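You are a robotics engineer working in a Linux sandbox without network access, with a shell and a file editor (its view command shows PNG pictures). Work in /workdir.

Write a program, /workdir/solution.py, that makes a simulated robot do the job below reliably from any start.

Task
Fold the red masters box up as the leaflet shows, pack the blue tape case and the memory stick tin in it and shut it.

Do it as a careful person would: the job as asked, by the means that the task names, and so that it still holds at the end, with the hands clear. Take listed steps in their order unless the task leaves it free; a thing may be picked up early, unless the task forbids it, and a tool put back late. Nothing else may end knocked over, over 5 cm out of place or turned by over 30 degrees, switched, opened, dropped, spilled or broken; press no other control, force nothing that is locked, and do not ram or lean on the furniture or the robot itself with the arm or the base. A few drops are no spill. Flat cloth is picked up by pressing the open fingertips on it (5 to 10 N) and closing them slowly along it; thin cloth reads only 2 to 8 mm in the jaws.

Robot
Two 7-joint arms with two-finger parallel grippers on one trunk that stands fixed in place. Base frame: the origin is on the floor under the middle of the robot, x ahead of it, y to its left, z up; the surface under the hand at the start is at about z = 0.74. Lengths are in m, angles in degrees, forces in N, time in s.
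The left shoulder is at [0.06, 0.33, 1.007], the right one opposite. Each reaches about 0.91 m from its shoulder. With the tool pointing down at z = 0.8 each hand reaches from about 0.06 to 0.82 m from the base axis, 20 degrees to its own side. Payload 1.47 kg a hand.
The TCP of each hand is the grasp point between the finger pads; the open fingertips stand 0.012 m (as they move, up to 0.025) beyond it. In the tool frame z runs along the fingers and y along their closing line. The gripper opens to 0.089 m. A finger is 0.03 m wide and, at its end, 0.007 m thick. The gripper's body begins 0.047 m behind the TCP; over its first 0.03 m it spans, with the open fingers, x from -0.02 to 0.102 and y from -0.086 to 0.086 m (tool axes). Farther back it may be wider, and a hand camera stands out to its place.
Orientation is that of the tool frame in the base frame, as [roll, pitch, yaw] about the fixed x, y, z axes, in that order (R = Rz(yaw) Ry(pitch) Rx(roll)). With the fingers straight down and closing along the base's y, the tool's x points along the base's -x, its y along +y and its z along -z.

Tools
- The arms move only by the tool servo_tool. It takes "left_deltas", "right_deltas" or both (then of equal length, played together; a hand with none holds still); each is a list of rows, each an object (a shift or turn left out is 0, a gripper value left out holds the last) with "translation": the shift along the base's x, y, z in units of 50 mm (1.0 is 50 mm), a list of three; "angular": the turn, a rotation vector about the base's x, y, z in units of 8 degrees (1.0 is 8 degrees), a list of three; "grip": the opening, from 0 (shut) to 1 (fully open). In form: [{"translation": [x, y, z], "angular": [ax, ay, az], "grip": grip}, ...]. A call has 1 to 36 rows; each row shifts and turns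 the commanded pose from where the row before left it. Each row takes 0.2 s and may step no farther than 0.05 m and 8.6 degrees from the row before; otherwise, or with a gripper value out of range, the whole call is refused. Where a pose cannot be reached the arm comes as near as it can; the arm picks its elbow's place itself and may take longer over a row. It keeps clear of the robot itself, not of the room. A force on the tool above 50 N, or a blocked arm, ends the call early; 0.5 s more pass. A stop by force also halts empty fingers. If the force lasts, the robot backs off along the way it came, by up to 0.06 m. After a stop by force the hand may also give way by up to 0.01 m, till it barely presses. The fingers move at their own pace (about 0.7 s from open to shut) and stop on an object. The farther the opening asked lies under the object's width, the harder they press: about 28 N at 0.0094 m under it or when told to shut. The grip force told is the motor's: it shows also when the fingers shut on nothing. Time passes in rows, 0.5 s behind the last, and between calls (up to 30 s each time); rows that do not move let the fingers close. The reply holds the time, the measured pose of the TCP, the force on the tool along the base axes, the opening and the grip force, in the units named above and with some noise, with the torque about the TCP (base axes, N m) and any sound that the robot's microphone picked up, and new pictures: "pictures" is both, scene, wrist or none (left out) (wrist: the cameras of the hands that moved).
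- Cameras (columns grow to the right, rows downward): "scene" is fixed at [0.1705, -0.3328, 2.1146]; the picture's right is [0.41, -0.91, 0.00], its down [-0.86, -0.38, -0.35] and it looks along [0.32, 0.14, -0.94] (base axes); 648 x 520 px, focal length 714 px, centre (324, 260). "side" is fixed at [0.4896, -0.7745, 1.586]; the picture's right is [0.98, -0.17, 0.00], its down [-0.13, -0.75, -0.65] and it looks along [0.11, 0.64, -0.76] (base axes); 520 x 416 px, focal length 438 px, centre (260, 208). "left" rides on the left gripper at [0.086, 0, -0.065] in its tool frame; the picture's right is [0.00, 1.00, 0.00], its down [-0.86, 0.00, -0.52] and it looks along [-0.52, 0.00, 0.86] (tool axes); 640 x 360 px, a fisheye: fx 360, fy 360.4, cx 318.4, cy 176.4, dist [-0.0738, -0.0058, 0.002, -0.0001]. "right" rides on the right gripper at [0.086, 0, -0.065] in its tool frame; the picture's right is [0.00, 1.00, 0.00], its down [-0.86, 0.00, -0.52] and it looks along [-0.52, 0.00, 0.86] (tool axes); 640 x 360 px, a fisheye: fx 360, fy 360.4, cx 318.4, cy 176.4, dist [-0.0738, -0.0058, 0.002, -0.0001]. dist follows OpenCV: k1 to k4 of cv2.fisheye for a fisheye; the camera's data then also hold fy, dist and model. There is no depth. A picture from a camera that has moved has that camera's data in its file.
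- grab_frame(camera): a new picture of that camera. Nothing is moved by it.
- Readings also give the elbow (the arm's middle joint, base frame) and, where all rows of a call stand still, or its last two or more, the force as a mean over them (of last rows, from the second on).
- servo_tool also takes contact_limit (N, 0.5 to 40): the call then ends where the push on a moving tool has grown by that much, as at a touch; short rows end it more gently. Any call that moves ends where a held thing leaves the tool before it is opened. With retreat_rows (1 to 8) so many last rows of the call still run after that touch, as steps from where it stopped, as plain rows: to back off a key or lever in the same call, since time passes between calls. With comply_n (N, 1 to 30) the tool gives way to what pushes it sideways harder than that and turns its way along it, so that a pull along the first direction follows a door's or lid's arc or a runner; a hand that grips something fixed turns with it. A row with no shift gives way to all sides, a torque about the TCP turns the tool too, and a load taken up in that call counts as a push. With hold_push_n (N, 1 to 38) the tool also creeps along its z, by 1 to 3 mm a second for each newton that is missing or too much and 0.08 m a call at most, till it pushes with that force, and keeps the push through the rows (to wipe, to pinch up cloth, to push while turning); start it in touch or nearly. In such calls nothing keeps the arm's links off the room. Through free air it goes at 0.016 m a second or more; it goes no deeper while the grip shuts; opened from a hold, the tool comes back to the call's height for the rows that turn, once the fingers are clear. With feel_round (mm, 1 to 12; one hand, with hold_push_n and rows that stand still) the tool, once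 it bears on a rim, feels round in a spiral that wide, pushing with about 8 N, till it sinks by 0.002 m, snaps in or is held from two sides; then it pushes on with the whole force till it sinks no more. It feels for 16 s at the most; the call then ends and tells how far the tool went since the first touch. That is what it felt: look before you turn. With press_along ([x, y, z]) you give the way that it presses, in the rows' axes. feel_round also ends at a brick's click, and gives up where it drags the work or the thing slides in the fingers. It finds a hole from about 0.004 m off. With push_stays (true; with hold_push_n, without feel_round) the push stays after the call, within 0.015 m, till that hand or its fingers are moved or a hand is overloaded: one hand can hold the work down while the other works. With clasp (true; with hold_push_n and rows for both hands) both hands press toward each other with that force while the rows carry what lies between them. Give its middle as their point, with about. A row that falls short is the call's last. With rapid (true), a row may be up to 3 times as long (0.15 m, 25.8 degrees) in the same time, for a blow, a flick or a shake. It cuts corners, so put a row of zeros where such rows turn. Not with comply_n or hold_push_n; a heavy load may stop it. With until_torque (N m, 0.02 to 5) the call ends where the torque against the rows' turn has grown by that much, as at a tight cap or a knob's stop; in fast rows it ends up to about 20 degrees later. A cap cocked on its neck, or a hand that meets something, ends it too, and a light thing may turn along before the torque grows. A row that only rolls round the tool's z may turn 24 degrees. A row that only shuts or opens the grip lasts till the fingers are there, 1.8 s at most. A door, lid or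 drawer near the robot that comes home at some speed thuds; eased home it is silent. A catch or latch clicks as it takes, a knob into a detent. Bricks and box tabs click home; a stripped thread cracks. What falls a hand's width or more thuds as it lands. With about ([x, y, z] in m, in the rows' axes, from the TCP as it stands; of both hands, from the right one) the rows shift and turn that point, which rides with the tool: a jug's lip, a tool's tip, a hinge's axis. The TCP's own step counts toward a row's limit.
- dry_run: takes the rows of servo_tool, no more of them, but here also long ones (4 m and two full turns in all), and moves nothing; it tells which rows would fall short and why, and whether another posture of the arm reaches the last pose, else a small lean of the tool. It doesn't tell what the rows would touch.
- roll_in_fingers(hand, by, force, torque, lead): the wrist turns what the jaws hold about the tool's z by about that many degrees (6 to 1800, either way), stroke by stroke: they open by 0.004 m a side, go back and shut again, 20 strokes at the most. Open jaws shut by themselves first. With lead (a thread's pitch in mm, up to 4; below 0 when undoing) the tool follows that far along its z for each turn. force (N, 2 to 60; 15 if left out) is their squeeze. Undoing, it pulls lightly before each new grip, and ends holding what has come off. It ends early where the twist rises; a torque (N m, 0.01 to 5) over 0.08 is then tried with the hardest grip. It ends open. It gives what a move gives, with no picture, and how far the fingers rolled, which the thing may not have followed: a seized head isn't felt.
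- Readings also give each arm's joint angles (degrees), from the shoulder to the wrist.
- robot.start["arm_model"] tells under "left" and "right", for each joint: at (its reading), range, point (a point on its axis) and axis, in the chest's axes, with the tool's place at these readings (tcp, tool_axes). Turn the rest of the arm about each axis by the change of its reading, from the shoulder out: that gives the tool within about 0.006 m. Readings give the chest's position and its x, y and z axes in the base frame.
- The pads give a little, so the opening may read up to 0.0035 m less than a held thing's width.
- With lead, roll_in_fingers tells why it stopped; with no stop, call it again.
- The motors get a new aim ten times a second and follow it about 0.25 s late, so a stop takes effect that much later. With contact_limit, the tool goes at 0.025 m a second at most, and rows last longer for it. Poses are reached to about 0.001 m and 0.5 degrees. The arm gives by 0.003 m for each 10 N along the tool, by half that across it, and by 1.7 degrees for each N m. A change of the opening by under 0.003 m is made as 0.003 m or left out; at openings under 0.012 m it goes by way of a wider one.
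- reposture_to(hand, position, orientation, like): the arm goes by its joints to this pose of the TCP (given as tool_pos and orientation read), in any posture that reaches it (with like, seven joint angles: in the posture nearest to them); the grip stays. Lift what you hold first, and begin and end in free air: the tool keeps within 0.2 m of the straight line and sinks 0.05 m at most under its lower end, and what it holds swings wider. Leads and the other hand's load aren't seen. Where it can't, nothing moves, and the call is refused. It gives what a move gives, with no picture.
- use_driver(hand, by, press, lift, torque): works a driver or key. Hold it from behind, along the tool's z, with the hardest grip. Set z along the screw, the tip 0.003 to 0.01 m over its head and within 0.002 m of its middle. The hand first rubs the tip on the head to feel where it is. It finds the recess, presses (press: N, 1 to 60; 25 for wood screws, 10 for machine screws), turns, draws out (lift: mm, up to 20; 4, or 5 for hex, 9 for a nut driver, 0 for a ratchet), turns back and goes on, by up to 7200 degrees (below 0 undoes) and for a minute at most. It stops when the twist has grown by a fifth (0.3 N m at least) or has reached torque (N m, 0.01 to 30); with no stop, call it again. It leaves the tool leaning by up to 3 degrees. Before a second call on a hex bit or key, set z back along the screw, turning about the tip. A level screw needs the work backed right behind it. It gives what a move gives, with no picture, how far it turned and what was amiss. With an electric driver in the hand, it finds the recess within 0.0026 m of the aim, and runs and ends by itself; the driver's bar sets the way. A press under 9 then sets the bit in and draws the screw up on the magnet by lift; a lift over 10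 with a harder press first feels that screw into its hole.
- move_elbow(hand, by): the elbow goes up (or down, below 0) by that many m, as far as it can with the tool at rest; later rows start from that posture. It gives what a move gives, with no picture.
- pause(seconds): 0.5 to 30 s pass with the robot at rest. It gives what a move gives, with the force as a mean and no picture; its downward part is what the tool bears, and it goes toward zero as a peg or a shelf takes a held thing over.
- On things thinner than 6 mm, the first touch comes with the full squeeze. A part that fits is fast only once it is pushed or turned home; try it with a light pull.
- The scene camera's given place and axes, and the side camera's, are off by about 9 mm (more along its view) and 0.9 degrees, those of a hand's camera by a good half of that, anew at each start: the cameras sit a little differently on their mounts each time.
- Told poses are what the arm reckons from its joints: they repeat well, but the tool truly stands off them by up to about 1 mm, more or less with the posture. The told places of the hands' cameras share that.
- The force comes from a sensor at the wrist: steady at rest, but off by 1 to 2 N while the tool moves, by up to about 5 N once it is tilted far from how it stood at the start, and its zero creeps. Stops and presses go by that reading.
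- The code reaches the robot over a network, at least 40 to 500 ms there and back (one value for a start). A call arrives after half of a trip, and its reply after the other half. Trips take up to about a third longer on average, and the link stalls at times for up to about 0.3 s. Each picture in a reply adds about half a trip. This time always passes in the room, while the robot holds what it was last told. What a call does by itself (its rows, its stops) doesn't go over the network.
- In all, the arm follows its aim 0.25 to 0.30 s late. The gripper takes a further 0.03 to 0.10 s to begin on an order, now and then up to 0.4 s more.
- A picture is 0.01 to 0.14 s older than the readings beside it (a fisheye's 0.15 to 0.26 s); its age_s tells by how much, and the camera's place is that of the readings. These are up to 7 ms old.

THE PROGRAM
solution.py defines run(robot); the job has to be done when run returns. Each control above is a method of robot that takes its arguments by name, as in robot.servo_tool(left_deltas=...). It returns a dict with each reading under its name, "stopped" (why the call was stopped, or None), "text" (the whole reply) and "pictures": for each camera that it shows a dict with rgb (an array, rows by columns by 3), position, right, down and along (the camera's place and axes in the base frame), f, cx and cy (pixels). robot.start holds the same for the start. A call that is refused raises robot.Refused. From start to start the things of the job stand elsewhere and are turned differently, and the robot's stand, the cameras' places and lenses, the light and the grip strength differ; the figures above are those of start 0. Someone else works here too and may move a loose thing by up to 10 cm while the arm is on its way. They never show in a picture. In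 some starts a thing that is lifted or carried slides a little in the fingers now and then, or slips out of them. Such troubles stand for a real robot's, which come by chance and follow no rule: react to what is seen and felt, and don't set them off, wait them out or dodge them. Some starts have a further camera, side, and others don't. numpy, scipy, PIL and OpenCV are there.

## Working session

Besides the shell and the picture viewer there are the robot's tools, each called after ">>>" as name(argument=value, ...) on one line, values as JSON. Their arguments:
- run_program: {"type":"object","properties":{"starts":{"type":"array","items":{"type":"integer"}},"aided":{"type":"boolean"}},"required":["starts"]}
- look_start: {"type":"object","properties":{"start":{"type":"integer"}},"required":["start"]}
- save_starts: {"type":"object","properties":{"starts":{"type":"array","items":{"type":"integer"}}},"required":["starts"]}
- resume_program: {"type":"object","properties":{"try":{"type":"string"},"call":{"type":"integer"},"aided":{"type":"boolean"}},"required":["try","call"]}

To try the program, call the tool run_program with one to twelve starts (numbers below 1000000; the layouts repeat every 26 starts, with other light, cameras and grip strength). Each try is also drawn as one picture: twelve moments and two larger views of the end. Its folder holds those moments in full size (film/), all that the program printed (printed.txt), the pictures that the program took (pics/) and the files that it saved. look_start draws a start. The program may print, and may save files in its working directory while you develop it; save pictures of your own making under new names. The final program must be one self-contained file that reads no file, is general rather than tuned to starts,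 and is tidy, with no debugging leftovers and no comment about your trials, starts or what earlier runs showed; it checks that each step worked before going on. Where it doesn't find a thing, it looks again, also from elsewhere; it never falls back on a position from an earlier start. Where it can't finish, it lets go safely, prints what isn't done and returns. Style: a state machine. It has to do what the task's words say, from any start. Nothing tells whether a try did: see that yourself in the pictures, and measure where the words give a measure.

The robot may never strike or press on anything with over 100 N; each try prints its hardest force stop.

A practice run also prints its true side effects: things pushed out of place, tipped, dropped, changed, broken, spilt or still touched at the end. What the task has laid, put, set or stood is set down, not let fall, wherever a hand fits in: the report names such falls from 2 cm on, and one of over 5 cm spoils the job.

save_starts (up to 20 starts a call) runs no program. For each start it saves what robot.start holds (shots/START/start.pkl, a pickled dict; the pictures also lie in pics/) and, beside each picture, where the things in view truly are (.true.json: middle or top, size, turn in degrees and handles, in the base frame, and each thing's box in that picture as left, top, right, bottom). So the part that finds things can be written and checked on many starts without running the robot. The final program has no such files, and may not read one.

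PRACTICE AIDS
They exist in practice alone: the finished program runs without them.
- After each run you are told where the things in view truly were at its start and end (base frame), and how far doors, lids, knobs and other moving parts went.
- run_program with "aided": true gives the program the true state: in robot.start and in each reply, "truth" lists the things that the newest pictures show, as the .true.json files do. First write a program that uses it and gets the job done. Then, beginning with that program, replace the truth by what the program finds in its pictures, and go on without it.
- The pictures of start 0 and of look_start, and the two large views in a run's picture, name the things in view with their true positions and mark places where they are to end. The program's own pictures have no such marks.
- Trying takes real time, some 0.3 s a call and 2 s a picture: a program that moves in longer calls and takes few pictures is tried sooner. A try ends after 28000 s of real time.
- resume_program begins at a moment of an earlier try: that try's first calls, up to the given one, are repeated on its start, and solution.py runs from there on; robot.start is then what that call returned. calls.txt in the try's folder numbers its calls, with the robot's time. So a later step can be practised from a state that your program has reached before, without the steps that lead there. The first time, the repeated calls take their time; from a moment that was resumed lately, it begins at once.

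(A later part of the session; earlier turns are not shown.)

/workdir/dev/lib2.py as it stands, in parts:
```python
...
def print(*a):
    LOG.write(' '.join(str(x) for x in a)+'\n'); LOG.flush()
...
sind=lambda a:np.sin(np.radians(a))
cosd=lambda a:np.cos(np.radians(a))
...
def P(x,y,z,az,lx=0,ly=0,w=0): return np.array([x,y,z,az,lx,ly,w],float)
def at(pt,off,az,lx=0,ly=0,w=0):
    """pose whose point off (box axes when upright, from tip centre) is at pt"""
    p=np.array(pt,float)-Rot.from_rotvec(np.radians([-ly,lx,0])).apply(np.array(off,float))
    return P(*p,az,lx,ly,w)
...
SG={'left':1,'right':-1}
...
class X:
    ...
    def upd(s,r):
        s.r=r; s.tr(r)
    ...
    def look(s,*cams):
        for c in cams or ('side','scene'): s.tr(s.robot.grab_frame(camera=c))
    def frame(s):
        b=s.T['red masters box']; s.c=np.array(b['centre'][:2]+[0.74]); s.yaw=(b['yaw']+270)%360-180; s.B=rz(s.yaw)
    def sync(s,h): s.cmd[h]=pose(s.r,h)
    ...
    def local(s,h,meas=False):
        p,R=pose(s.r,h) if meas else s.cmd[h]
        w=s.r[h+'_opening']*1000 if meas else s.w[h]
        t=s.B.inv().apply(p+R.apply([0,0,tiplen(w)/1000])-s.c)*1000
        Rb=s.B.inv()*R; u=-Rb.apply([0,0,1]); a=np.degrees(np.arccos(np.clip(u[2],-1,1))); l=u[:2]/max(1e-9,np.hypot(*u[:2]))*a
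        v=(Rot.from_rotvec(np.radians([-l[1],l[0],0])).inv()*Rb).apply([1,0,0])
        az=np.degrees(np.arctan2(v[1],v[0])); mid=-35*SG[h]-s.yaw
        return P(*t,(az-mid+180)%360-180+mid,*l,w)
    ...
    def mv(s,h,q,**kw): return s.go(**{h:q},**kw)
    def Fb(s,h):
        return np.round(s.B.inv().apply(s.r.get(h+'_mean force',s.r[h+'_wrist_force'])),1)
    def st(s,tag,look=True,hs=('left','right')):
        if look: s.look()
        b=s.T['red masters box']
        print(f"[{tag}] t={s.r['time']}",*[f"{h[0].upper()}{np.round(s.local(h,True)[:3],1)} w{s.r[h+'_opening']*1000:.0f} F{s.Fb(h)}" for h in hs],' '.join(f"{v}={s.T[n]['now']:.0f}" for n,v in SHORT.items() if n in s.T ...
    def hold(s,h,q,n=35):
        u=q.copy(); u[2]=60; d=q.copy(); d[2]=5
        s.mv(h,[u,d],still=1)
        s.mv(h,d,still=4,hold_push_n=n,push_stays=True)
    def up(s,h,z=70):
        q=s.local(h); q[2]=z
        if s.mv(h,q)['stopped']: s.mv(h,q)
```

>>> resume_program(try="014_start25", call=90, aided=true)

```text
start 25: the program ran to its end; ended at 159 s after 23 calls; force stops 0; side effects: mb box is still touched; picture: runs/015_start25/film.png
truly, at the start (base frame, m): red masters box middle [0.56, -0.007, 0.741], turned -96.0 degrees; blue tape case middle [0.416, 0.279, 0.748], turned -84.0 degrees; red masters box inside top [0.562, -0.007, 0.743], turned -96.0 degrees; memory stick tin middle [0.495, -0.238, 0.748], turned -86.0 degrees; red masters box right front ear middle [0.458, -0.108, 0.741], turned to 0.0 degrees (shut 90.0, open 0.0); red masters box right side middle [0.549, -0.117, 0.741], turned to 0.0 degrees (shut 90.0, open 0.0); red masters box right back ear middle [0.639, -0.126, 0.741], turned to 0.0 degrees (shut 90.0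, open 0.0); red masters box left front ear middle [0.479, 0.112, 0.741], turned to 0.0 degrees (shut 90.0, open 0.0); red masters box front wall middle [0.469, 0.002, 0.741], turned to -0.0 degrees (shut 90.0, open 0.0); red masters box wall top middle [0.447, 0.004, 0.741], turned to 0.0 degrees (shut 90.0, open 0.0); red masters box inner wall middle [0.425, 0.006, 0.741], turned to 0.0 degrees (shut 90.0, open 0.0); red masters box left side middle [0.571, 0.103, 0.741], turned to 0.0 degrees (shut 90.0, open 0.0); red masters box back wall middle [0.65, -0.016, 0.741], turned to 0.0 degrees (shut 90.0, open 0.0); red masters box right lid wing middle [0.728, -0.125, 0.741], turned to 0.0 degrees (shut 90.0, open 0.0); red masters box left back ear middle [0.66, 0.094, 0.741], turned to 0.0 degrees (shut 90.0, open 0.0); box leaflet middle [0.776, -0.38, 0.873], turned -74.0 degrees
truly, at the end (base frame, m): red masters box middle [0.575, -0.002, 0.741], turned -96.0 degrees; blue tape case middle [0.416, 0.279, 0.748], turned -84.0 degrees; red masters box inside top [0.577, -0.002, 0.743], turned -96.0 degrees; memory stick tin middle [0.495, -0.238, 0.748], turned -86.0 degrees; red masters box right back ear middle [0.636, -0.086, 0.767], turned to 87.6 degrees (shut 90.0, open 0.0); red masters box inner wall middle [0.441, 0.011, 0.742], turned to 0.9 degrees (shut 90.0, open 0.0); red masters box right side middle [0.566, -0.1, 0.759], turned to 70.0 degrees (shut 90.0, open 0.0); red masters box wall top middle [0.463, 0.009, 0.742], turned to 0.7 degrees (shut 90.0, open 0.0); red masters box back wall middle [0.666, -0.011, 0.741], turned to 0.1 degrees (shut 90.0, open 0.0); red masters box front wall middle [0.485, 0.007, 0.742], turned to -0.0 degrees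 (shut 90.0, open 0.0); red masters box right front ear middle [0.498, -0.071, 0.767], turned to 84.4 degrees (shut 90.0, open 0.0); red masters box left front ear middle [0.513, 0.08, 0.767], turned to 85.8 degrees (shut 90.0, open 0.0); red masters box left back ear middle [0.653, 0.068, 0.766], turned to 84.4 degrees (shut 90.0, open 0.0); red masters box right lid wing middle [0.743, -0.12, 0.742], turned to 0.0 degrees (shut 90.0, open 0.0); red masters box lid middle [0.751, -0.02, 0.742], turned to -0.1 degrees (shut 90.0, open 0.0); red masters box left side middle [0.585, 0.095, 0.76], turned to 70.8 degrees (shut 90.0, open 0.0)
truly, parts that move: red masters box right front ear turns from 90 (shut) to 0 (open) degrees: 0 at the start, 0 to 156.2 on the way, 84.4 at the end; red masters box right side turns from 90 (shut) to 0 (open) degrees: 0 at the start, 0 to 129.8 on the way, 70 at the end; red masters box right back ear turns from 90 (shut) to 0 (open) degrees: 0 at the start, 0 to 162.7 on the way, 87.6 at the end; red masters box left front ear turns from 90 (shut) to 0 (open) degrees: 0 at the start, 0 to 156.2 on the way, 85.8 at the end; red masters box front wall turns from 90 (shut) to 0 (open) degrees: -0 at the start, -0 to 0.1 on the way, -0 at the end; red masters box wall top turns from 90 (shut) to 0 (open) degrees: 0 at the start, 0 to 0.7 on the way, 0.7 at the end; red masters box inner wall turns from 90 (shut) to 0 (open) degrees: 0 at the start, 0 to 0.9 on the way, 0.9 at the end; red masters box left side turns from 90 (shut) to 0 (open) degrees: 0 at the start, 0 to 131.3 on the way, 70.8 at the end
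```

```bash
cd /workdir && ./L 220
```

```text
/workdir/runs/015_start25
[hold] t=139.2 L[-101.    98.9   70.1] w0 F[-0.2 -0.2  0.2] R[ 33.5 -56.2   2.9] w26 F[-6.9 -5.5 22.5] LS=71 RS=70 LF=86 RF=84 LB=84 RB=88 [3. 2. 1.] -96.0 0
z0 0.2788741823392948
[free] t=145.4 L[-169.9   12.4    0.1] w0 F[-0.  -0.1  0.2] R[ 31.4 -58.1   2.7] w26 F[-9.9 -7.9 35.5] LS=71 RS=70 LF=86 RF=84 LB=84 RB=88 [0. 0. 1.] -96.0 0
[edge] t=146.8 L[-164.7   12.4    0.2] w0 F[0.3 0.4 1.4] R[ 31.5 -58.    2.7] w26 F[-9.6 -7.8 35.1] LS=71 RS=70 LF=86 RF=84 LB=84 RB=88 [0. 0. 1.] -96.0 0
edge -157.69339766374014
[pre] t=148.9 L[-157.8   12.5    0.6] w0 F[-3.   0.2  0.5] R[ 31.9 -57.8   2.7] w26 F[-8.  -6.4 34.1] LS=71 RS=70 LF=86 RF=84 LB=84 RB=88 [1. 1. 1.] -96.0 0
[lifted] t=150.7 L[-153.6   12.8   21.9] w0 F[-0.1 -0.2  0.2] R[ 32.1 -57.8   2.7] w26 F[-7.8 -5.9 34.2] LS=71 RS=70 LF=86 RF=84 LB=84 RB=88 WT=1 IW=1 [1. 1. 1.] -96.0 0
[lifted] t=153.0 L[-146.3   12.6   41.7] w0 F[-0.1 -0.1 -0.2] R[ 32.1 -57.7   2.8] w26 F[-7.5 -6.  33.9] LS=71 RS=70 LF=86 RF=84 LB=84 RB=88 WT=1 IW=1 [1. 1. 1.] -96.0 0
[lifted] t=155.6 L[-131.3   12.2   60.8] w0 F[-0.2 -0.1  0.1] R[ 32.2 -57.7   2.8] w26 F[-7.5 -5.6 33.8] LS=71 RS=70 LF=86 RF=84 LB=84 RB=88 WT=1 IW=1 [1. 1. 1.] -96.0 0
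[rel] t=158.3 L[-173.2   12.     7.4] w0 F[-0.1  0.1  0.2] R[ 32.3 -57.6   2.8] w26 F[-7.3 -5.6 33.8] LS=71 RS=70 LF=86 RF=84 LB=84 RB=88 WT=1 IW=1 [1. 1. 1.] -96.0 0
```

```bash
cd /workdir && cat > dev/e5.py <<'E'
def front(x,h,y=12):
    g=SG[h]; az=90*g
    T=lambda px,z,w=0,lx=0:at([px,g*y,z],[w/2+7,0,0],az,lx,0,w)   # outer tip corner of rear finger
    x.mv(h,[T(-160,60),T(-160,4)],still=1)
    x.mv(h,T(-160,-6),step=2,contact_limit=2)
    z0=x.local(h,True)[2]; print('z0',z0)
    e=-152;L=-71.5-e
    pre=10
    x.mv(h,T(e+pre,z0+0.1),step=4,still=2)
    x.st('pre',False)
    for aa in (range(2,7,2),range(9,16,3),range(18,31,3),range(33,49,3)):
        x.mv(h,[T(-71.5-(L-pre)*cosd(a),z0+(L-pre*np.interp(a,[0,50],[0,0.6]))*sind(a)) for a in aa])
        x.st('lifted')
    x.mv(h,[T(-160,55),T(-165,8)],step=15)
    x.st('rel')
def run(robot):
    x=X(robot)
    x.look(); x.frame()
    x.hold('right',P(30,-58,0,-90,w=25)); x.st('hold'); x.frame()
    front(x,'left')
E
cat dev/lib2.py dev/steps.py dev/e5.py > solution.py
```

```text
(no output)
```

>>> resume_program(try="014_start25", call=90, aided=true)

```text
start 25: the program ran to its end; ended at 158 s after 24 calls; force stops 0; side effects: mb box is still touched; picture: runs/016_start25/film.png
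truly, at the start (base frame, m): red masters box middle [0.56, -0.007, 0.741], turned -96.0 degrees; blue tape case middle [0.416, 0.279, 0.748], turned -84.0 degrees; red masters box inside top [0.562, -0.007, 0.743], turned -96.0 degrees; memory stick tin middle [0.495, -0.238, 0.748], turned -86.0 degrees; red masters box right front ear middle [0.458, -0.108, 0.741], turned to 0.0 degrees (shut 90.0, open 0.0); red masters box right side middle [0.549, -0.117, 0.741], turned to 0.0 degrees (shut 90.0, open 0.0); red masters box right back ear middle [0.639, -0.126, 0.741], turned to 0.0 degrees (shut 90.0, open 0.0); red masters box left front ear middle [0.479, 0.112, 0.741], turned to 0.0 degrees (shut 90.0, open 0.0); red masters box front wall middle [0.469, 0.002, 0.741], turned to -0.0 degrees (shut 90.0, open 0.0); red masters box wall top middle [0.447, 0.004, 0.741], turned to 0.0 degrees (shut 90.0, open 0.0); red masters box inner wall middle [0.425, 0.006, 0.741], turned to 0.0 degrees (shut 90.0, open 0.0); red masters box left side middle [0.571, 0.103, 0.741], turned to 0.0 degrees (shut 90.0, open 0.0); red masters box back wall middle [0.65, -0.016, 0.741], turned to 0.0 degrees (shut 90.0, open 0.0); red masters box right lid wing middle [0.728, -0.125, 0.741], turned to 0.0 degrees (shut 90.0, open 0.0); red masters box left back ear middle [0.66, 0.094, 0.741], turned to 0.0 degrees (shut 90.0, open 0.0); box leaflet middle [0.776, -0.38, 0.873], turned -74.0 degrees
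truly, at the end (base frame, m): red masters box middle [0.58, -0.002, 0.741], turned -96.0 degrees; blue tape case middle [0.416, 0.279, 0.748], turned -84.0 degrees; red masters box inside top [0.582, -0.002, 0.743], turned -96.0 degrees; memory stick tin middle [0.495, -0.238, 0.748], turned -86.0 degrees; red masters box right back ear middle [0.641, -0.086, 0.767], turned to 87.6 degrees (shut 90.0, open 0.0); red masters box right side middle [0.57, -0.099, 0.76], turned to 70.0 degrees (shut 90.0, open 0.0); red masters box inner wall middle [0.446, 0.012, 0.742], turned to 0.1 degrees (shut 90.0, open 0.0); red masters box wall top middle [0.468, 0.01, 0.742], turned to -0.2 degrees (shut 90.0, open 0.0); red masters box back wall middle [0.67, -0.011, 0.742], turned to 0.0 degrees (shut 90.0, open 0.0); red masters box front wall middle [0.49, 0.007, 0.742], turned to 0.1 degrees (shut 90.0, open 0.0); red masters box right front ear middle [0.502, -0.07, 0.767], turned to 84.4 degrees (shut 90.0, open 0.0); red masters box left front ear middle [0.518, 0.08, 0.767], turned to 85.8 degrees (shut 90.0, open 0.0); red masters box left back ear middle [0.658, 0.068, 0.766], turned to 84.4 degrees (shut 90.0, open 0.0); red masters box right lid wing middle [0.748, -0.12, 0.742], turned to 0.0 degrees (shut 90.0, open 0.0); red masters box left side middle [0.59, 0.095, 0.76], turned to 70.8 degrees (shut 90.0, open 0.0); red masters box lid middle [0.755, -0.02, 0.742], turned to -0.0 degrees (shut 90.0, open 0.0)
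truly, parts that move: red masters box right front ear turns from 90 (shut) to 0 (open) degrees: 0 at the start, 0 to 84.4 on the way, 84.4 at the end; red masters box right side turns from 90 (shut) to 0 (open) degrees: 0 at the start, 0 to 70 on the way, 70 at the end; red masters box right back ear turns from 90 (shut) to 0 (open) degrees: 0 at the start, 0 to 87.6 on the way, 87.6 at the end; red masters box left front ear turns from 90 (shut) to 0 (open) degrees: 0 at the start, 0 to 85.9 on the way, 85.8 at the end; red masters box front wall turns from 90 (shut) to 0 (open) degrees: -0 at the start, -0 to 8 on the way, 0.1 at the end; red masters box wall top turns from 90 (shut) to 0 (open) degrees: 0 at the start, -0.2 to 5.6 on the way, -0.2 at the end; red masters box inner wall turns from 90 (shut) to 0 (open) degrees: 0 at the start, 0 to 4.8 on the way, 0.1 at the end; red masters box left side turns from 90 (shut) to 0 (open) degrees: 0 at the start, 0 to 70.8 on the way, 70.8 at the end
```

```bash
cd /workdir && ./L 220
```

```text
/workdir/runs/016_start25
[hold] t=139.2 L[-101.    98.9   70.1] w0 F[-0.2 -0.2  0.2] R[ 33.5 -56.2   2.9] w26 F[-6.9 -5.5 22.5] LS=71 RS=70 LF=86 RF=84 LB=84 RB=88 [3. 2. 1.] -96.0 0
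z0 0.2788741823392948
[pre] t=145.9 L[-154.1   12.6    0.2] w0 F[-11.3   2.2   6.8] R[ 34.9 -57.3   2.7] w26 F[-5.5 -5.6 34.3] LS=71 RS=70 LF=86 RF=84 LB=84 RB=88 [4. 1. 1.] -96.0 0
[lifted] t=147.3 L[-153.1   13.4    5.5] w0 F[-7.3  0.9  0.1] R[ 35.3 -57.1   2.7] w26 F[-5.9 -5.8 36.5] LS=71 RS=70 LF=86 RF=84 LB=84 RB=88 FW=2 WT=2 IW=1 [5. 2. 1.] -96.0 0
[lifted] t=149.2 L[-150.2   13.7   18.5] w0 F[-5.6  2.2  0.3] R[ 35.5 -56.8   2.6] w26 F[-5.3 -5.4 36.1] LS=71 RS=70 LF=86 RF=84 LB=84 RB=88 FW=8 WT=6 IW=5 [6. 2. 1.] -96.0 0
[lifted] t=152.4 L[-140.6   12.3   38. ] w0 F[0.2 0.1 0. ] R[ 35.8 -56.6   2.6] w26 F[-4.8 -5.  35.9] LS=71 RS=70 LF=86 RF=84 LB=84 RB=88 [6. 2. 1.] -96.0 0
[lifted] t=154.9 L[-126.2   12.2   55. ] w0 F[-0.1 -0.1  0.1] R[ 35.9 -56.5   2.6] w26 F[-4.5 -4.5 35.7] LS=71 RS=70 LF=86 RF=84 LB=84 RB=88 [6. 2. 1.] -96.0 0
[rel] t=157.7 L[-173.    12.1    7.3] w0 F[ 0.  -0.1  0.4] R[ 36.  -56.3   2.6] w26 F[-4.5 -4.3 35.7] LS=71 RS=70 LF=86 RF=84 LB=84 RB=88 [6. 2. 1.] -96.0 0
```

```bash
cd /workdir && python3 - <<'E'
s=open('dev/lib2.py').read()
old=s[s.index("    def hold(s,h,q,n=35):"):s.index("    def up(s,h,z=70):")]
new='''    def hold(s,h,q,n=35,bias=(0,0)):
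        u=q.copy(); u[2]=60; d=q.copy(); d[2]=5
        s.mv(h,[u,d],still=1)
        s.press(h,(0,0),n,6)
        s.st('h1',False)
        s.bias(h,bias,n)
    def bias(s,h,bias,n=35):
        s.press(h,(s.Fb(h)[:2]+np.array(bias))/1.5,n)
    def press(s,h,d,n,k=3):
        v=s.B.apply([d[0],d[1],0])/50/k
        s.upd(s.robot.servo_tool(**{h+'_deltas':[{'translation':list(v)}]*k+[{'translation':[0,0,0]}]*2},hold_push_n=n,push_stays=True))
        s.sync(h)
'''
open('dev/lib2.py','w').write(s.replace(old,new))
s=open('dev/e5.py').read()
s=s.replace("w=25)); x.st","w=25),bias=(-6,0)); x.st").replace("pre=10","pre=12")
open('dev/e5.py','w').write(s)
E
cat dev/lib2.py dev/steps.py dev/e5.py > solution.py
```

```text
(no output)
```

>>> resume_program(try="014_start25", call=90, aided=true)

```text
start 25: the program ran to its end; ended at 160 s after 25 calls; force stops 0; side effects: mb box is still touched; picture: runs/017_start25/film.png
truly, at the start (base frame, m): red masters box middle [0.56, -0.007, 0.741], turned -96.0 degrees; blue tape case middle [0.416, 0.279, 0.748], turned -84.0 degrees; red masters box inside top [0.562, -0.007, 0.743], turned -96.0 degrees; memory stick tin middle [0.495, -0.238, 0.748], turned -86.0 degrees; red masters box right front ear middle [0.458, -0.108, 0.741], turned to 0.0 degrees (shut 90.0, open 0.0); red masters box right side middle [0.549, -0.117, 0.741], turned to 0.0 degrees (shut 90.0, open 0.0); red masters box right back ear middle [0.639, -0.126, 0.741], turned to 0.0 degrees (shut 90.0, open 0.0); red masters box left front ear middle [0.479, 0.112, 0.741], turned to 0.0 degrees (shut 90.0, open 0.0); red masters box front wall middle [0.469, 0.002, 0.741], turned to -0.0 degrees (shut 90.0, open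 0.0); red masters box wall top middle [0.447, 0.004, 0.741], turned to 0.0 degrees (shut 90.0, open 0.0); red masters box inner wall middle [0.425, 0.006, 0.741], turned to 0.0 degrees (shut 90.0, open 0.0); red masters box left side middle [0.571, 0.103, 0.741], turned to 0.0 degrees (shut 90.0, open 0.0); red masters box back wall middle [0.65, -0.016, 0.741], turned to 0.0 degrees (shut 90.0, open 0.0); red masters box right lid wing middle [0.728, -0.125, 0.741], turned to 0.0 degrees (shut 90.0, open 0.0); red masters box left back ear middle [0.66, 0.094, 0.741], turned to 0.0 degrees (shut 90.0, open 0.0); box leaflet middle [0.776, -0.38, 0.873], turned -74.0 degrees
truly, at the end (base frame, m): red masters box middle [0.585, -0.005, 0.741], turned -96.0 degrees; blue tape case middle [0.416, 0.279, 0.748], turned -84.0 degrees; red masters box inside top [0.587, -0.005, 0.743], turned -96.0 degrees; memory stick tin middle [0.495, -0.238, 0.748], turned -86.0 degrees; red masters box right side middle [0.574, -0.102, 0.76], turned to 70.0 degrees (shut 90.0, open 0.0); red masters box right back ear middle [0.645, -0.09, 0.767], turned to 87.5 degrees (shut 90.0, open 0.0); red masters box inner wall middle [0.451, 0.01, 0.742], turned to -0.0 degrees (shut 90.0, open 0.0); red masters box wall top middle [0.473, 0.008, 0.742], turned to 0.0 degrees (shut 90.0, open 0.0); red masters box right front ear middle [0.507, -0.073, 0.767], turned to 84.3 degrees (shut 90.0, open 0.0); red masters box back wall middle [0.676, -0.015, 0.741], turned to -0.0 degrees (shut 90.0, open 0.0); red masters box front wall middle [0.495, 0.005, 0.742], turned to 0.0 degrees (shut 90.0, open 0.0); red masters box left front ear middle [0.524, 0.078, 0.767], turned to 85.8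 degrees (shut 90.0, open 0.0); red masters box left back ear middle [0.664, 0.064, 0.766], turned to 84.3 degrees (shut 90.0, open 0.0); red masters box left side middle [0.596, 0.092, 0.76], turned to 70.8 degrees (shut 90.0, open 0.0); red masters box right lid wing middle [0.752, -0.125, 0.742], turned to 0.0 degrees (shut 90.0, open 0.0); red masters box lid middle [0.76, -0.025, 0.741], turned to 0.0 degrees (shut 90.0, open 0.0)
truly, parts that move: red masters box right front ear turns from 90 (shut) to 0 (open) degrees: 0 at the start, 0 to 84.4 on the way, 84.3 at the end; red masters box right side turns from 90 (shut) to 0 (open) degrees: 0 at the start, 0 to 70 on the way, 70 at the end; red masters box right back ear turns from 90 (shut) to 0 (open) degrees: 0 at the start, 0 to 87.6 on the way, 87.5 at the end; red masters box left front ear turns from 90 (shut) to 0 (open) degrees: 0 at the start, 0 to 85.9 on the way, 85.8 at the end; red masters box front wall turns from 90 (shut) to 0 (open) degrees: -0 at the start, -0 to 0.1 on the way, 0 at the end; red masters box wall top turns from 90 (shut) to 0 (open) degrees: 0 at the start, 0 to 0 on the way, 0 at the end; red masters box inner wall turns from 90 (shut) to 0 (open) degrees: 0 at the start, 0 to 0 on the way, -0 at the end; red masters box left side turns from 90 (shut) to 0 (open) degrees: 0 at the start, 0 to 70.8 on the way, 70.8 at the end
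```

```bash
cd /workdir && ./L 220
```

```text
/workdir/runs/017_start25
[h1] t=139.8 L[-101.    98.9   70.1] w0 F[-0.2 -0.1  0.2] R[ 34.1 -56.    2.8] w26 F[-7.9 -6.3 26.8] LS=71 RS=70 LF=86 RF=84 LB=84 RB=88 [3. 2. 1.] -96.0 0
[hold] t=141.1 L[-100.6   99.3   69.8] w0 F[-0.3 -0.1  0.2] R[ 32.1 -55.9   3.6] w25 F[ 0.9 -0.6  1.2] LS=71 RS=70 LF=86 RF=84 LB=84 RB=88 [3. 2. 2.] -96.0 0
z0 0.27894796403293837
[pre] t=148.4 L[-147.6   12.7    0.3] w0 F[-0.5 -0.1  0.2] R[ 29.3 -58.1   3.9] w25 F[ 0.4 -0.4  0.3] LS=71 RS=70 LF=86 RF=84 LB=84 RB=88 [11. -1.  1.] -96.0 0
[lifted] t=149.7 L[-147.8   12.9    8.5] w0 F[-0.2 -0.1  0.1] R[ 29.3 -58.1   3.9] w25 F[ 0.2 -0.3  0.2] LS=71 RS=70 LF=86 RF=84 LB=84 RB=88 [11. -1.  1.] -96.0 0
[lifted] t=151.7 L[-144.9   13.2   20.3] w0 F[-0.2 -0.1  0. ] R[ 29.3 -58.1   3.9] w25 F[ 0.3 -0.3  0.3] LS=71 RS=70 LF=86 RF=84 LB=84 RB=88 [11. -1.  1.] -96.0 0
[lifted] t=154.0 L[-138.8   12.6   38.3] w0 F[-0.2 -0.   0. ] R[ 29.3 -58.1   3.9] w25 F[ 0.3 -0.2  0.3] LS=71 RS=70 LF=86 RF=84 LB=84 RB=88 [11. -1.  1.] -96.0 0
[lifted] t=156.5 L[-125.1   13.    54.7] w0 F[-0.3 -0.   0.2] R[ 29.3 -58.1   3.9] w25 F[ 0.2 -0.2  0.1] LS=71 RS=70 LF=86 RF=84 LB=84 RB=88 [11. -1.  1.] -96.0 0
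[rel] t=159.2 L[-172.6   12.5    7.2] w0 F[-0.2 -0.2  0.2] R[ 29.3 -58.1   3.9] w25 F[ 0.  -0.3  0.2] LS=71 RS=70 LF=86 RF=84 LB=84 RB=88 [11. -1.  1.] -96.0 0
```

```bash
cd /workdir && python3 - <<'E'
s=open('dev/lib2.py').read()
old=s[s.index("    def hold(s,h,q,n=35,bias"):s.index("    def up(s,h,z=70):")]
new='''    def hold(s,h,q,n=35,bias=(0,0)):
        u=q.copy(); u[2]=60; d=q.copy(); d[2]=5
        s.mv(h,[u,d],still=1)
        rad=s.cmd[h][0][:2]-np.array([0.06,0.33*SG[h]]); rad/=np.linalg.norm(rad)
        F=-0.35*n*np.r_[rad,0]+s.B.apply([bias[0],bias[1],0])
        v=F/1.5/50/6
        z=[{'translation':[0,0,0]}]
        r=s.robot.servo_tool(**{h+'_deltas':z*3+[{'translation':list(v)}]*6+z*3},hold_push_n=n,push_stays=True)
        s.upd(r); s.sync(h)
        if r['stopped']: print('   STOP',r['stopped'])
'''
open('dev/lib2.py','w').write(s.replace(old,new))
E
cat dev/lib2.py dev/steps.py dev/e5.py > solution.py
```

```text
(no output)
```

>>> resume_program(try="014_start25", call=90, aided=true)

```text
start 25: the program ran to its end; ended at 160 s after 24 calls; force stops 0; side effects: mb box is still touched; picture: runs/018_start25/film.png
truly, at the start (base frame, m): red masters box middle [0.56, -0.007, 0.741], turned -96.0 degrees; blue tape case middle [0.416, 0.279, 0.748], turned -84.0 degrees; red masters box inside top [0.562, -0.007, 0.743], turned -96.0 degrees; memory stick tin middle [0.495, -0.238, 0.748], turned -86.0 degrees; red masters box right front ear middle [0.458, -0.108, 0.741], turned to 0.0 degrees (shut 90.0, open 0.0); red masters box right side middle [0.549, -0.117, 0.741], turned to 0.0 degrees (shut 90.0, open 0.0); red masters box right back ear middle [0.639, -0.126, 0.741], turned to 0.0 degrees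 (shut 90.0, open 0.0); red masters box left front ear middle [0.479, 0.112, 0.741], turned to 0.0 degrees (shut 90.0, open 0.0); red masters box front wall middle [0.469, 0.002, 0.741], turned to -0.0 degrees (shut 90.0, open 0.0); red masters box wall top middle [0.447, 0.004, 0.741], turned to 0.0 degrees (shut 90.0, open 0.0); red masters box inner wall middle [0.425, 0.006, 0.741], turned to 0.0 degrees (shut 90.0, open 0.0); red masters box left side middle [0.571, 0.103, 0.741], turned to 0.0 degrees (shut 90.0, open 0.0); red masters box back wall middle [0.65, -0.016, 0.741], turned to 0.0 degrees (shut 90.0, open 0.0); red masters box right lid wing middle [0.728, -0.125, 0.741], turned to 0.0 degrees (shut 90.0, open 0.0); red masters box left back ear middle [0.66, 0.094, 0.741], turned to 0.0 degrees (shut 90.0, open 0.0); box leaflet middle [0.776, -0.38, 0.873], turned -74.0 degrees
truly, at the end (base frame, m): red masters box middle [0.576, -0.004, 0.741], turned -96.0 degrees; blue tape case middle [0.416, 0.279, 0.748], turned -84.0 degrees; red masters box inside top [0.578, -0.004, 0.743], turned -96.0 degrees; memory stick tin middle [0.495, -0.238, 0.748], turned -86.0 degrees; red masters box right side middle [0.565, -0.101, 0.759], turned to 70.0 degrees (shut 90.0, open 0.0); red masters box right back ear middle [0.636, -0.088, 0.767], turned to 87.6 degrees (shut 90.0, open 0.0); red masters box inner wall middle [0.442, 0.011, 0.742], turned to -1.3 degrees (shut 90.0, open 0.0); red masters box wall top middle [0.464, 0.009, 0.742], turned to 3.0 degrees (shut 90.0, open 0.0); red masters box front wall middle [0.486, 0.006, 0.742], turned to 0.0 degrees (shut 90.0, open 0.0); red masters box back wall middle [0.666, -0.014, 0.741], turned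 to 0.1 degrees (shut 90.0, open 0.0); red masters box right front ear middle [0.498, -0.071, 0.767], turned to 84.4 degrees (shut 90.0, open 0.0); red masters box left front ear middle [0.515, 0.079, 0.767], turned to 85.8 degrees (shut 90.0, open 0.0); red masters box left back ear middle [0.654, 0.065, 0.766], turned to 84.4 degrees (shut 90.0, open 0.0); red masters box left side middle [0.587, 0.094, 0.76], turned to 70.8 degrees (shut 90.0, open 0.0); red masters box right lid wing middle [0.743, -0.124, 0.742], turned to 0.0 degrees (shut 90.0, open 0.0); red masters box lid middle [0.751, -0.023, 0.742], turned to -0.1 degrees (shut 90.0, open 0.0)
truly, parts that move: red masters box right front ear turns from 90 (shut) to 0 (open) degrees: 0 at the start, 0 to 84.4 on the way, 84.4 at the end; red masters box right side turns from 90 (shut) to 0 (open) degrees: 0 at the start, 0 to 70 on the way, 70 at the end; red masters box right back ear turns from 90 (shut) to 0 (open) degrees: 0 at the start, 0 to 87.6 on the way, 87.6 at the end; red masters box left front ear turns from 90 (shut) to 0 (open) degrees: 0 at the start, 0 to 85.9 on the way, 85.8 at the end; red masters box front wall turns from 90 (shut) to 0 (open) degrees: -0 at the start, -0 to 14 on the way, 0 at the end; red masters box wall top turns from 90 (shut) to 0 (open) degrees: 0 at the start, 0 to 14.9 on the way, 3 at the end; red masters box inner wall turns from 90 (shut) to 0 (open) degrees: 0 at the start, -1.3 to 13.3 on the way, -1.3 at the end; red masters box left side turns from 90 (shut) to 0 (open) degrees: 0 at the start, 0 to 70.8 on the way, 70.8 at the end
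```

```bash
cd /workdir && ./L 220
```

```text
/workdir/runs/018_start25
[hold] t=141.2 L[-101.    99.1   70. ] w0 F[-0.2 -0.2  0.2] R[ 29.  -56.3   1.6] w28 F[-1.3 -2.5 35. ] LS=71 RS=70 LF=86 RF=84 LB=84 RB=88 [2. 1. 1.] -96.0 0
z0 0.27894796403293837
[pre] t=148.4 L[-156.5   12.     0.3] w0 F[-16.7   2.6   8.1] R[ 27.6 -57.6   1.6] w27 F[-1.2 -2.4 34.7] LS=71 RS=70 LF=86 RF=84 LB=84 RB=88 [1. 0. 1.] -96.0 0
[lifted] t=149.7 L[-154.8   13.1    4.5] w0 F[-12.5   1.8   0.4] R[ 28.7 -57.5   1.5] w27 F[ 0.1 -2.  34. ] LS=71 RS=70 LF=86 RF=84 LB=84 RB=88 FW=1 WT=2 IW=2 [3. 0. 1.] -96.0 0
[lifted] t=151.6 L[-151.4   13.3   18. ] w0 F[-11.7   2.8   2. ] R[ 28.9 -57.4   1.5] w27 F[ 0.4 -1.8 34.1] LS=71 RS=70 LF=86 RF=84 LB=84 RB=88 FW=6 WT=8 IW=7 [3. 0. 1.] -96.0 0
[lifted] t=153.9 L[-143.    13.5   36.8] w0 F[-9.5  2.3  2.7] R[ 29.  -57.5   1.5] w27 F[ 0.6 -1.7 33.7] LS=71 RS=70 LF=86 RF=84 LB=84 RB=88 FW=14 WT=15 IW=13 [3. 0. 1.] -96.0 0
[lifted] t=156.5 L[-123.6   12.1   54.8] w0 F[0.  0.  0.1] R[ 29.1 -57.5   1.5] w27 F[ 0.3 -1.9 34.1] LS=71 RS=70 LF=86 RF=84 LB=84 RB=88 WT=3 IW=-1 [3. 0. 1.] -96.0 0
[rel] t=159.2 L[-171.5   12.1    7.2] w0 F[-0.1 -0.3  0.1] R[ 29.1 -57.5   1.5] w27 F[ 0.5 -1.8 34.1] LS=71 RS=70 LF=86 RF=84 LB=84 RB=88 WT=3 IW=-1 [3. 0. 1.] -96.0 0
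```

```bash
cd /workdir && cat > dev/e5.py <<'E'
def front(x,h,y=12):
    g=SG[h]; az=90*g
    T=lambda px,z,w=0,lx=0:at([px,g*y,z],[w/2+7,0,0],az,lx,0,w)   # outer tip corner of rear finger
    x.mv(h,[T(-160,60),T(-160,4)],still=1)
    x.mv(h,T(-160,-6),step=2,contact_limit=2)
    z0=x.local(h,True)[2]; print('z0',z0)
    x.mv(h,T(-140,z0+0.1),step=4,still=2)
    x.st('pre',False)
    for px,z in ((-139,8),(-137,16),(-133,24),(-127,30),(-120,33),(-110,34),(-100,34),(-90,34),(-80,34),(-72,34)):
        x.mv(h,T(px,z),step=4)
        x.st('lifted')
    x.mv(h,[T(-160,34)],step=15)
    x.st('rel')
def run(robot):
    x=X(robot)
    x.look(); x.frame()
    x.hold('right',P(30,-58,0,-90,w=25),bias=(-6,0)); x.st('hold'); x.frame()
    front(x,'left')
E
cat dev/lib2.py dev/steps.py dev/e5.py > solution.py
```

```text
(no output)
```

>>> resume_program(try="014_start25", call=90, aided=true)

```text
start 25: the program ran to its end; ended at 169 s after 42 calls; force stops 0; side effects: mb box is still touched; picture: runs/019_start25/film.png
truly, at the start (base frame, m): red masters box middle [0.56, -0.007, 0.741], turned -96.0 degrees; blue tape case middle [0.416, 0.279, 0.748], turned -84.0 degrees; red masters box inside top [0.562, -0.007, 0.743], turned -96.0 degrees; memory stick tin middle [0.495, -0.238, 0.748], turned -86.0 degrees; red masters box right front ear middle [0.458, -0.108, 0.741], turned to 0.0 degrees (shut 90.0, open 0.0); red masters box right side middle [0.549, -0.117, 0.741], turned to 0.0 degrees (shut 90.0, open 0.0); red masters box right back ear middle [0.639, -0.126, 0.741], turned to 0.0 degrees (shut 90.0, open 0.0); red masters box left front ear middle [0.479, 0.112, 0.741], turned to 0.0 degrees (shut 90.0, open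 0.0); red masters box front wall middle [0.469, 0.002, 0.741], turned to -0.0 degrees (shut 90.0, open 0.0); red masters box wall top middle [0.447, 0.004, 0.741], turned to 0.0 degrees (shut 90.0, open 0.0); red masters box inner wall middle [0.425, 0.006, 0.741], turned to 0.0 degrees (shut 90.0, open 0.0); red masters box left side middle [0.571, 0.103, 0.741], turned to 0.0 degrees (shut 90.0, open 0.0); red masters box back wall middle [0.65, -0.016, 0.741], turned to 0.0 degrees (shut 90.0, open 0.0); red masters box right lid wing middle [0.728, -0.125, 0.741], turned to 0.0 degrees (shut 90.0, open 0.0); red masters box left back ear middle [0.66, 0.094, 0.741], turned to 0.0 degrees (shut 90.0, open 0.0); box leaflet middle [0.776, -0.38, 0.873], turned -74.0 degrees
truly, at the end (base frame, m): red masters box middle [0.576, -0.004, 0.741], turned -96.0 degrees; blue tape case middle [0.416, 0.279, 0.748], turned -84.0 degrees; red masters box inside top [0.578, -0.004, 0.743], turned -96.0 degrees; memory stick tin middle [0.495, -0.238, 0.748], turned -86.0 degrees; red masters box right back ear middle [0.637, -0.088, 0.767], turned to 87.6 degrees (shut 90.0, open 0.0); red masters box right side middle [0.566, -0.101, 0.759], turned to 70.0 degrees (shut 90.0, open 0.0); red masters box inner wall middle [0.451, 0.01, 0.758], turned to 50.4 degrees (shut 90.0, open 0.0); red masters box wall top middle [0.464, 0.009, 0.742], turned to 7.2 degrees (shut 90.0, open 0.0); red masters box back wall middle [0.667, -0.014, 0.741], turned to 0.1 degrees (shut 90.0, open 0.0); red masters box right front ear middle [0.498, -0.071, 0.767], turned to 84.4 degrees (shut 90.0, open 0.0); red masters box front wall middle [0.486, 0.006, 0.742], turned to -0.0 degrees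 (shut 90.0, open 0.0); red masters box left front ear middle [0.515, 0.079, 0.767], turned to 85.8 degrees (shut 90.0, open 0.0); red masters box left back ear middle [0.655, 0.065, 0.766], turned to 84.4 degrees (shut 90.0, open 0.0); red masters box left side middle [0.587, 0.094, 0.76], turned to 70.8 degrees (shut 90.0, open 0.0); red masters box right lid wing middle [0.743, -0.124, 0.742], turned to 0.0 degrees (shut 90.0, open 0.0); red masters box lid middle [0.752, -0.023, 0.742], turned to -0.1 degrees (shut 90.0, open 0.0)
truly, parts that move: red masters box right front ear turns from 90 (shut) to 0 (open) degrees: 0 at the start, 0 to 84.4 on the way, 84.4 at the end; red masters box right side turns from 90 (shut) to 0 (open) degrees: 0 at the start, 0 to 70 on the way, 70 at the end; red masters box right back ear turns from 90 (shut) to 0 (open) degrees: 0 at the start, 0 to 87.6 on the way, 87.6 at the end; red masters box left front ear turns from 90 (shut) to 0 (open) degrees: 0 at the start, 0 to 85.9 on the way, 85.8 at the end; red masters box front wall turns from 90 (shut) to 0 (open) degrees: -0 at the start, -0.1 to 8.3 on the way, -0 at the end; red masters box wall top turns from 90 (shut) to 0 (open) degrees: 0 at the start, 0 to 24.6 on the way, 7.2 at the end; red masters box inner wall turns from 90 (shut) to 0 (open) degrees: 0 at the start, 0 to 111.3 on the way, 50.4 at the end; red masters box left side turns from 90 (shut) to 0 (open) degrees: 0 at the start, 0 to 70.8 on the way, 70.8 at the end
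```

```bash
cd /workdir && ./L 220
```

```text
/workdir/runs/019_start25
[hold] t=140.5 L[-101.    99.1   70. ] w0 F[-0.2 -0.1  0.2] R[ 29.7 -56.5   1.9] w27 F[-0.4 -2.2 33.8] LS=71 RS=70 LF=86 RF=84 LB=84 RB=88 [2. 2. 1.] -96.0 0
z0 0.2789110732142052
[pre] t=147.8 L[-157.    12.     0.3] w0 F[-17.8   2.3   8.7] R[ 28.1 -58.6   1.9] w27 F[-0.1 -2.2 34.3] LS=71 RS=70 LF=86 RF=84 LB=84 RB=88 [0. 0. 1.] -96.0 0
[lifted] t=148.9 L[-155.    13.2    3.6] w0 F[-13.2   2.2   0.7] R[ 29.1 -58.6   1.8] w27 F[ 0.9 -1.5 33.8] LS=71 RS=70 LF=86 RF=84 LB=84 RB=88 FW=1 WT=2 IW=2 [2. 0. 1.] -96.0 0
[lifted] t=150.8 L[-153.2   13.7   11.8] w0 F[-14.    3.2   1.5] R[ 29.4 -58.6   1.8] w27 F[ 1.3 -1.6 33.6] LS=71 RS=70 LF=86 RF=84 LB=84 RB=88 FW=3 WT=6 IW=6 [ 3. -1.  1.] -96.0 0
[lifted] t=152.8 L[-149.3   13.8   20.7] w0 F[-14.9   3.5   3.3] R[ 29.6 -58.7   1.8] w27 F[ 1.6 -1.3 33.2] LS=71 RS=70 LF=86 RF=84 LB=84 RB=88 FW=4 WT=12 IW=12 [ 3. -1.  1.] -96.0 0
[lifted] t=154.7 L[-140.8   13.6   29.5] w0 F[-13.    4.5   7.2] R[ 29.9 -58.7   1.6] w26 F[ 1.9 -1.2 33.1] LS=71 RS=70 LF=86 RF=84 LB=84 RB=88 WT=25 IW=24 [ 3. -1.  1.] -96.0 0
[lifted] t=156.4 L[-129.5   13.4   36.4] w0 F[-8.9  4.8 10.9] R[ 29.9 -58.7   1.6] w27 F[ 1.8 -1.3 33.3] LS=71 RS=70 LF=86 RF=84 LB=84 RB=88 WT=23 IW=49 [ 3. -1.  1.] -96.0 0
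[lifted] t=158.4 L[-118.    11.8   33.9] w0 F[-3.6  0.9  2.9] R[ 30.  -58.7   1.6] w27 F[ 1.4 -1.4 33.8] LS=71 RS=70 LF=86 RF=84 LB=84 RB=88 FW=1 WT=21 IW=72 [ 3. -1.  1.] -96.0 0
[lifted] t=160.3 L[-108.3   12.    33.9] w0 F[-3.8  0.1  2.1] R[ 30.  -58.7   1.6] w27 F[ 1.8 -1.4 33.5] LS=71 RS=70 LF=86 RF=84 LB=84 RB=88 FW=3 WT=21 IW=87 [ 3. -1.  1.] -96.0 0
[lifted] t=162.2 L[-99.4  11.9  33.2] w0 F[-4.4 -1.   1.2] R[ 30.  -58.7   1.6] w27 F[ 1.7 -1.3 33.6] LS=71 RS=70 LF=86 RF=84 LB=84 RB=88 FW=8 WT=21 IW=100 [ 3. -1.  1.] -96.0 0
[lifted] t=164.2 L[-87.9  11.3  33.9] w0 F[-3.4 -0.1  1.4] R[ 30.  -58.7   1.6] w27 F[ 1.5 -1.2 33.9] LS=71 RS=70 LF=86 RF=84 LB=84 RB=88 FW=6 WT=20 IW=111 [ 3. -1.  1.] -96.0 0
[lifted] t=166.0 L[-78.4  12.5  33.8] w0 F[-0.1  0.1 -0.1] R[ 30.1 -58.7   1.6] w27 F[ 1.7 -1.4 33.6] LS=71 RS=70 LF=86 RF=84 LB=84 RB=88 WT=8 IW=59 [ 3. -1.  1.] -96.0 0
[rel] t=168.6 L[-167.2   12.6   34.3] w0 F[0. 0. 0.] R[ 30.1 -58.7   1.6] w27 F[ 1.6 -1.3 33.7] LS=71 RS=70 LF=86 RF=84 LB=84 RB=88 WT=7 IW=50 [ 3. -1.  1.] -96.0 0
```

```bash
cd /workdir && cat > dev/e5.py <<'E'
def front(x,h,y=12):
    g=SG[h]; az=90*g; w=80
    T=lambda px,z,lx=-4:at([px,g*y,z],[-w/2,0,0],az,lx,0,w)   # pad tip corner of the outer finger
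    x.mv(h,[T(-160,60),T(-160,4)],still=1)
    x.mv(h,T(-160,-6),step=2,contact_limit=2)
    z0=x.local(h,True)[2]+T(0,0)[2]*-1; print('z0',z0)
    e=-152;L=-71.5-e
    pre=9
    x.mv(h,T(e+pre,z0+0.1),step=4,still=2)
    x.st('pre',False)
    for aa in (range(2,7,2),range(9,16,3),range(18,31,3),range(33,43,3),range(45,55,3),range(57,70,3)):
        x.mv(h,[T(-71.5-(L-pre)*cosd(a),z0+(L-pre*np.interp(a,[0,50],[0,1]))*sind(a)) for a in aa])
        x.st('lifted')
    x.mv(h,[T(-160,75),T(-165,60)],step=15)
    x.st('rel')
def run(robot):
    x=X(robot)
    x.look(); x.frame()
    x.hold('right',P(30,-58,0,-90,w=25),bias=(-6,0)); x.st('hold'); x.frame()
    front(x,'left')
E
cat dev/lib2.py dev/steps.py dev/e5.py > solution.py
```

```text
(no output)
```

>>> resume_program(try="014_start25", call=90, aided=true)

```text
start 25: the program ran to its end; ended at 164 s after 30 calls; force stops 0; side effects: mb box is still touched; picture: runs/020_start25/film.png
truly, at the start (base frame, m): red masters box middle [0.56, -0.007, 0.741], turned -96.0 degrees; blue tape case middle [0.416, 0.279, 0.748], turned -84.0 degrees; red masters box inside top [0.562, -0.007, 0.743], turned -96.0 degrees; memory stick tin middle [0.495, -0.238, 0.748], turned -86.0 degrees; red masters box right front ear middle [0.458, -0.108, 0.741], turned to 0.0 degrees (shut 90.0, open 0.0); red masters box right side middle [0.549, -0.117, 0.741], turned to 0.0 degrees (shut 90.0, open 0.0); red masters box right back ear middle [0.639, -0.126, 0.741], turned to 0.0 degrees (shut 90.0, open 0.0); red masters box left front ear middle [0.479, 0.112, 0.741], turned to 0.0 degrees (shut 90.0, open 0.0); red masters box front wall middle [0.469, 0.002, 0.741], turned to -0.0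 degrees (shut 90.0, open 0.0); red masters box wall top middle [0.447, 0.004, 0.741], turned to 0.0 degrees (shut 90.0, open 0.0); red masters box inner wall middle [0.425, 0.006, 0.741], turned to 0.0 degrees (shut 90.0, open 0.0); red masters box left side middle [0.571, 0.103, 0.741], turned to 0.0 degrees (shut 90.0, open 0.0); red masters box back wall middle [0.65, -0.016, 0.741], turned to 0.0 degrees (shut 90.0, open 0.0); red masters box right lid wing middle [0.728, -0.125, 0.741], turned to 0.0 degrees (shut 90.0, open 0.0); red masters box left back ear middle [0.66, 0.094, 0.741], turned to 0.0 degrees (shut 90.0, open 0.0); box leaflet middle [0.776, -0.38, 0.873], turned -74.0 degrees
truly, at the end (base frame, m): red masters box middle [0.575, -0.003, 0.741], turned -96.0 degrees; blue tape case middle [0.416, 0.279, 0.748], turned -84.0 degrees; red masters box inside top [0.576, -0.004, 0.743], turned -96.0 degrees; memory stick tin middle [0.495, -0.238, 0.748], turned -86.0 degrees; red masters box right back ear middle [0.635, -0.088, 0.767], turned to 87.6 degrees (shut 90.0, open 0.0); red masters box right side middle [0.564, -0.101, 0.759], turned to 70.0 degrees (shut 90.0, open 0.0); red masters box inner wall middle [0.441, 0.011, 0.748], turned to -1.2 degrees (shut 90.0, open 0.0); red masters box wall top middle [0.462, 0.008, 0.745], turned to 3.8 degrees (shut 90.0, open 0.0); red masters box front wall middle [0.485, 0.006, 0.743], turned to 4.7 degrees (shut 90.0, open 0.0); red masters box back wall middle [0.665, -0.013, 0.741], turned to 0.1 degrees (shut 90.0, open 0.0); red masters box right front ear middle [0.497, -0.072, 0.767], turned to 84.4 degrees (shut 90.0, open 0.0); red masters box left front ear middle [0.513, 0.079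, 0.767], turned to 85.8 degrees (shut 90.0, open 0.0); red masters box left back ear middle [0.653, 0.066, 0.766], turned to 84.4 degrees (shut 90.0, open 0.0); red masters box left side middle [0.585, 0.094, 0.76], turned to 70.8 degrees (shut 90.0, open 0.0); red masters box right lid wing middle [0.742, -0.123, 0.742], turned to 0.0 degrees (shut 90.0, open 0.0); red masters box lid middle [0.75, -0.022, 0.742], turned to -0.0 degrees (shut 90.0, open 0.0)
truly, parts that move: red masters box right front ear turns from 90 (shut) to 0 (open) degrees: 0 at the start, 0 to 84.4 on the way, 84.4 at the end; red masters box right side turns from 90 (shut) to 0 (open) degrees: 0 at the start, 0 to 70 on the way, 70 at the end; red masters box right back ear turns from 90 (shut) to 0 (open) degrees: 0 at the start, 0 to 87.6 on the way, 87.6 at the end; red masters box left front ear turns from 90 (shut) to 0 (open) degrees: 0 at the start, 0 to 85.9 on the way, 85.8 at the end; red masters box front wall turns from 90 (shut) to 0 (open) degrees: -0 at the start, -0 to 21.9 on the way, 4.7 at the end; red masters box wall top turns from 90 (shut) to 0 (open) degrees: 0 at the start, 0 to 19.6 on the way, 3.8 at the end; red masters box inner wall turns from 90 (shut) to 0 (open) degrees: 0 at the start, -1.2 to 13.7 on the way, -1.2 at the end; red masters box left side turns from 90 (shut) to 0 (open) degrees: 0 at the start, 0 to 70.8 on the way, 70.8 at the end
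```

```bash
cd /workdir && ./L 220
```

```text
/workdir/runs/020_start25
[hold] t=141.2 L[-101.    99.1   70. ] w0 F[-0.2 -0.2  0.2] R[ 29.  -56.3   1.6] w28 F[-1.3 -2.5 35. ] LS=71 RS=70 LF=86 RF=84 LB=84 RB=88 [2. 1. 1.] -96.0 0
z0 0.8341561375013957
[pre] t=147.2 L[-110.1   11.9    2.7] w83 F[-12.9   1.6   3.5] R[ 27.4 -57.5   1.6] w27 F[-1.4 -2.4 34.9] LS=71 RS=70 LF=86 RF=84 LB=84 RB=88 [1. 0. 1.] -96.0 0
[lifted] t=148.6 L[-109.4   12.5    8.5] w82 F[-10.    2.    0.1] R[ 27.8 -57.4   1.5] w27 F[ 0.2 -1.8 33.2] LS=71 RS=70 LF=86 RF=84 LB=84 RB=88 FW=2 WT=2 IW=2 [2. 1. 1.] -96.0 0
[lifted] t=150.5 L[-106.3   12.6   21.1] w82 F[-10.    2.5   1.1] R[ 27.9 -57.5   1.5] w27 F[ 0.3 -1.7 33.2] LS=71 RS=70 LF=86 RF=84 LB=84 RB=88 FW=7 WT=7 IW=7 [2. 1. 1.] -96.0 0
[lifted] t=152.9 L[-97.8  12.5  39.7] w82 F[-9.   2.5  1.9] R[ 28.  -57.5   1.5] w27 F[ 0.7 -1.5 33.1] LS=71 RS=70 LF=86 RF=84 LB=84 RB=88 FW=15 WT=14 IW=13 [2. 0. 1.] -96.0 0
[lifted] t=155.0 L[-88.2  11.7  52.1] w82 F[-7.   1.2  2.8] R[ 28.  -57.5   1.5] w27 F[ 0.6 -1.5 33.1] LS=71 RS=70 LF=86 RF=84 LB=84 RB=88 FW=22 WT=20 IW=14 [2. 0. 1.] -96.0 0
[lifted] t=157.9 L[-74.5  11.6  61.7] w80 F[-0.   0.2  0.2] R[ 28.1 -57.4   1.5] w27 F[ 0.5 -1.6 33.2] LS=71 RS=70 LF=86 RF=84 LB=84 RB=88 FW=5 WT=4 IW=-1 [2. 0. 1.] -96.0 0
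[lifted] t=160.2 L[-57.5  12.2  70.3] w80 F[-0.1  0.1  0.2] R[ 28.1 -57.4   1.5] w27 F[ 0.5 -1.5 33.3] LS=71 RS=70 LF=86 RF=84 LB=84 RB=88 FW=5 WT=4 IW=-1 [2. 1. 1.] -96.0 0
[rel] t=163.0 L[-125.7   12.1   63. ] w80 F[ 0.  -0.1  0. ] R[ 28.1 -57.4   1.5] w27 F[ 0.4 -1.6 33.5] LS=71 RS=70 LF=86 RF=84 LB=84 RB=88 FW=5 WT=4 IW=-1 [2. 1. 1.] -96.0 0
```

```bash
cd /workdir && cat > dev/e5.py <<'E'
def front(x,h,y=12):
    g=SG[h]; az=90*g; w=70
    T=lambda px,z,lx=-5:at([px,g*y,z],[-w/2,0,0],az,lx,0,w)   # pad tip corner of the outer finger
    x.mv(h,[T(-160,60),T(-160,4)],still=1)
    x.mv(h,T(-160,-6),step=2,contact_limit=2)
    z0=x.local(h,True)[2]-T(0,0)[2]; print('z0',z0)
    x.mv(h,T(-141,z0+0.1),step=4,still=2)
    x.st('pre',False)
    x.mv(h,[T(px,z) for px,z in ((-140,8),(-138,16),(-134,24),(-128,30),(-121,33))],step=4)
    x.st('lifted')
    x.mv(h,[T(-145,25),T(-162,15),T(-162,4,-20)],step=10)
    x.st('rel')
    for px,z in ((-152,4),(-147,12),(-142,22),(-134,32),(-122,40),(-105,44),(-90,42),(-76,35),(-70,32)):
        x.mv(h,T(px,z,np.interp(px,[-140,-90],[-20,0])),step=5)
        x.st('up')
    x.mv(h,[T(-110,40,0),T(-125,50,0),T(-125,95,0)],step=15)
    x.st('rel')
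def run(robot):
    x=X(robot)
    x.look(); x.frame()
    x.hold('right',P(30,-58,0,-90,w=25),bias=(-6,0)); x.st('hold'); x.frame()
    front(x,'left')
E
cat dev/lib2.py dev/steps.py dev/e5.py > solution.py
```

```text
(no output)
```

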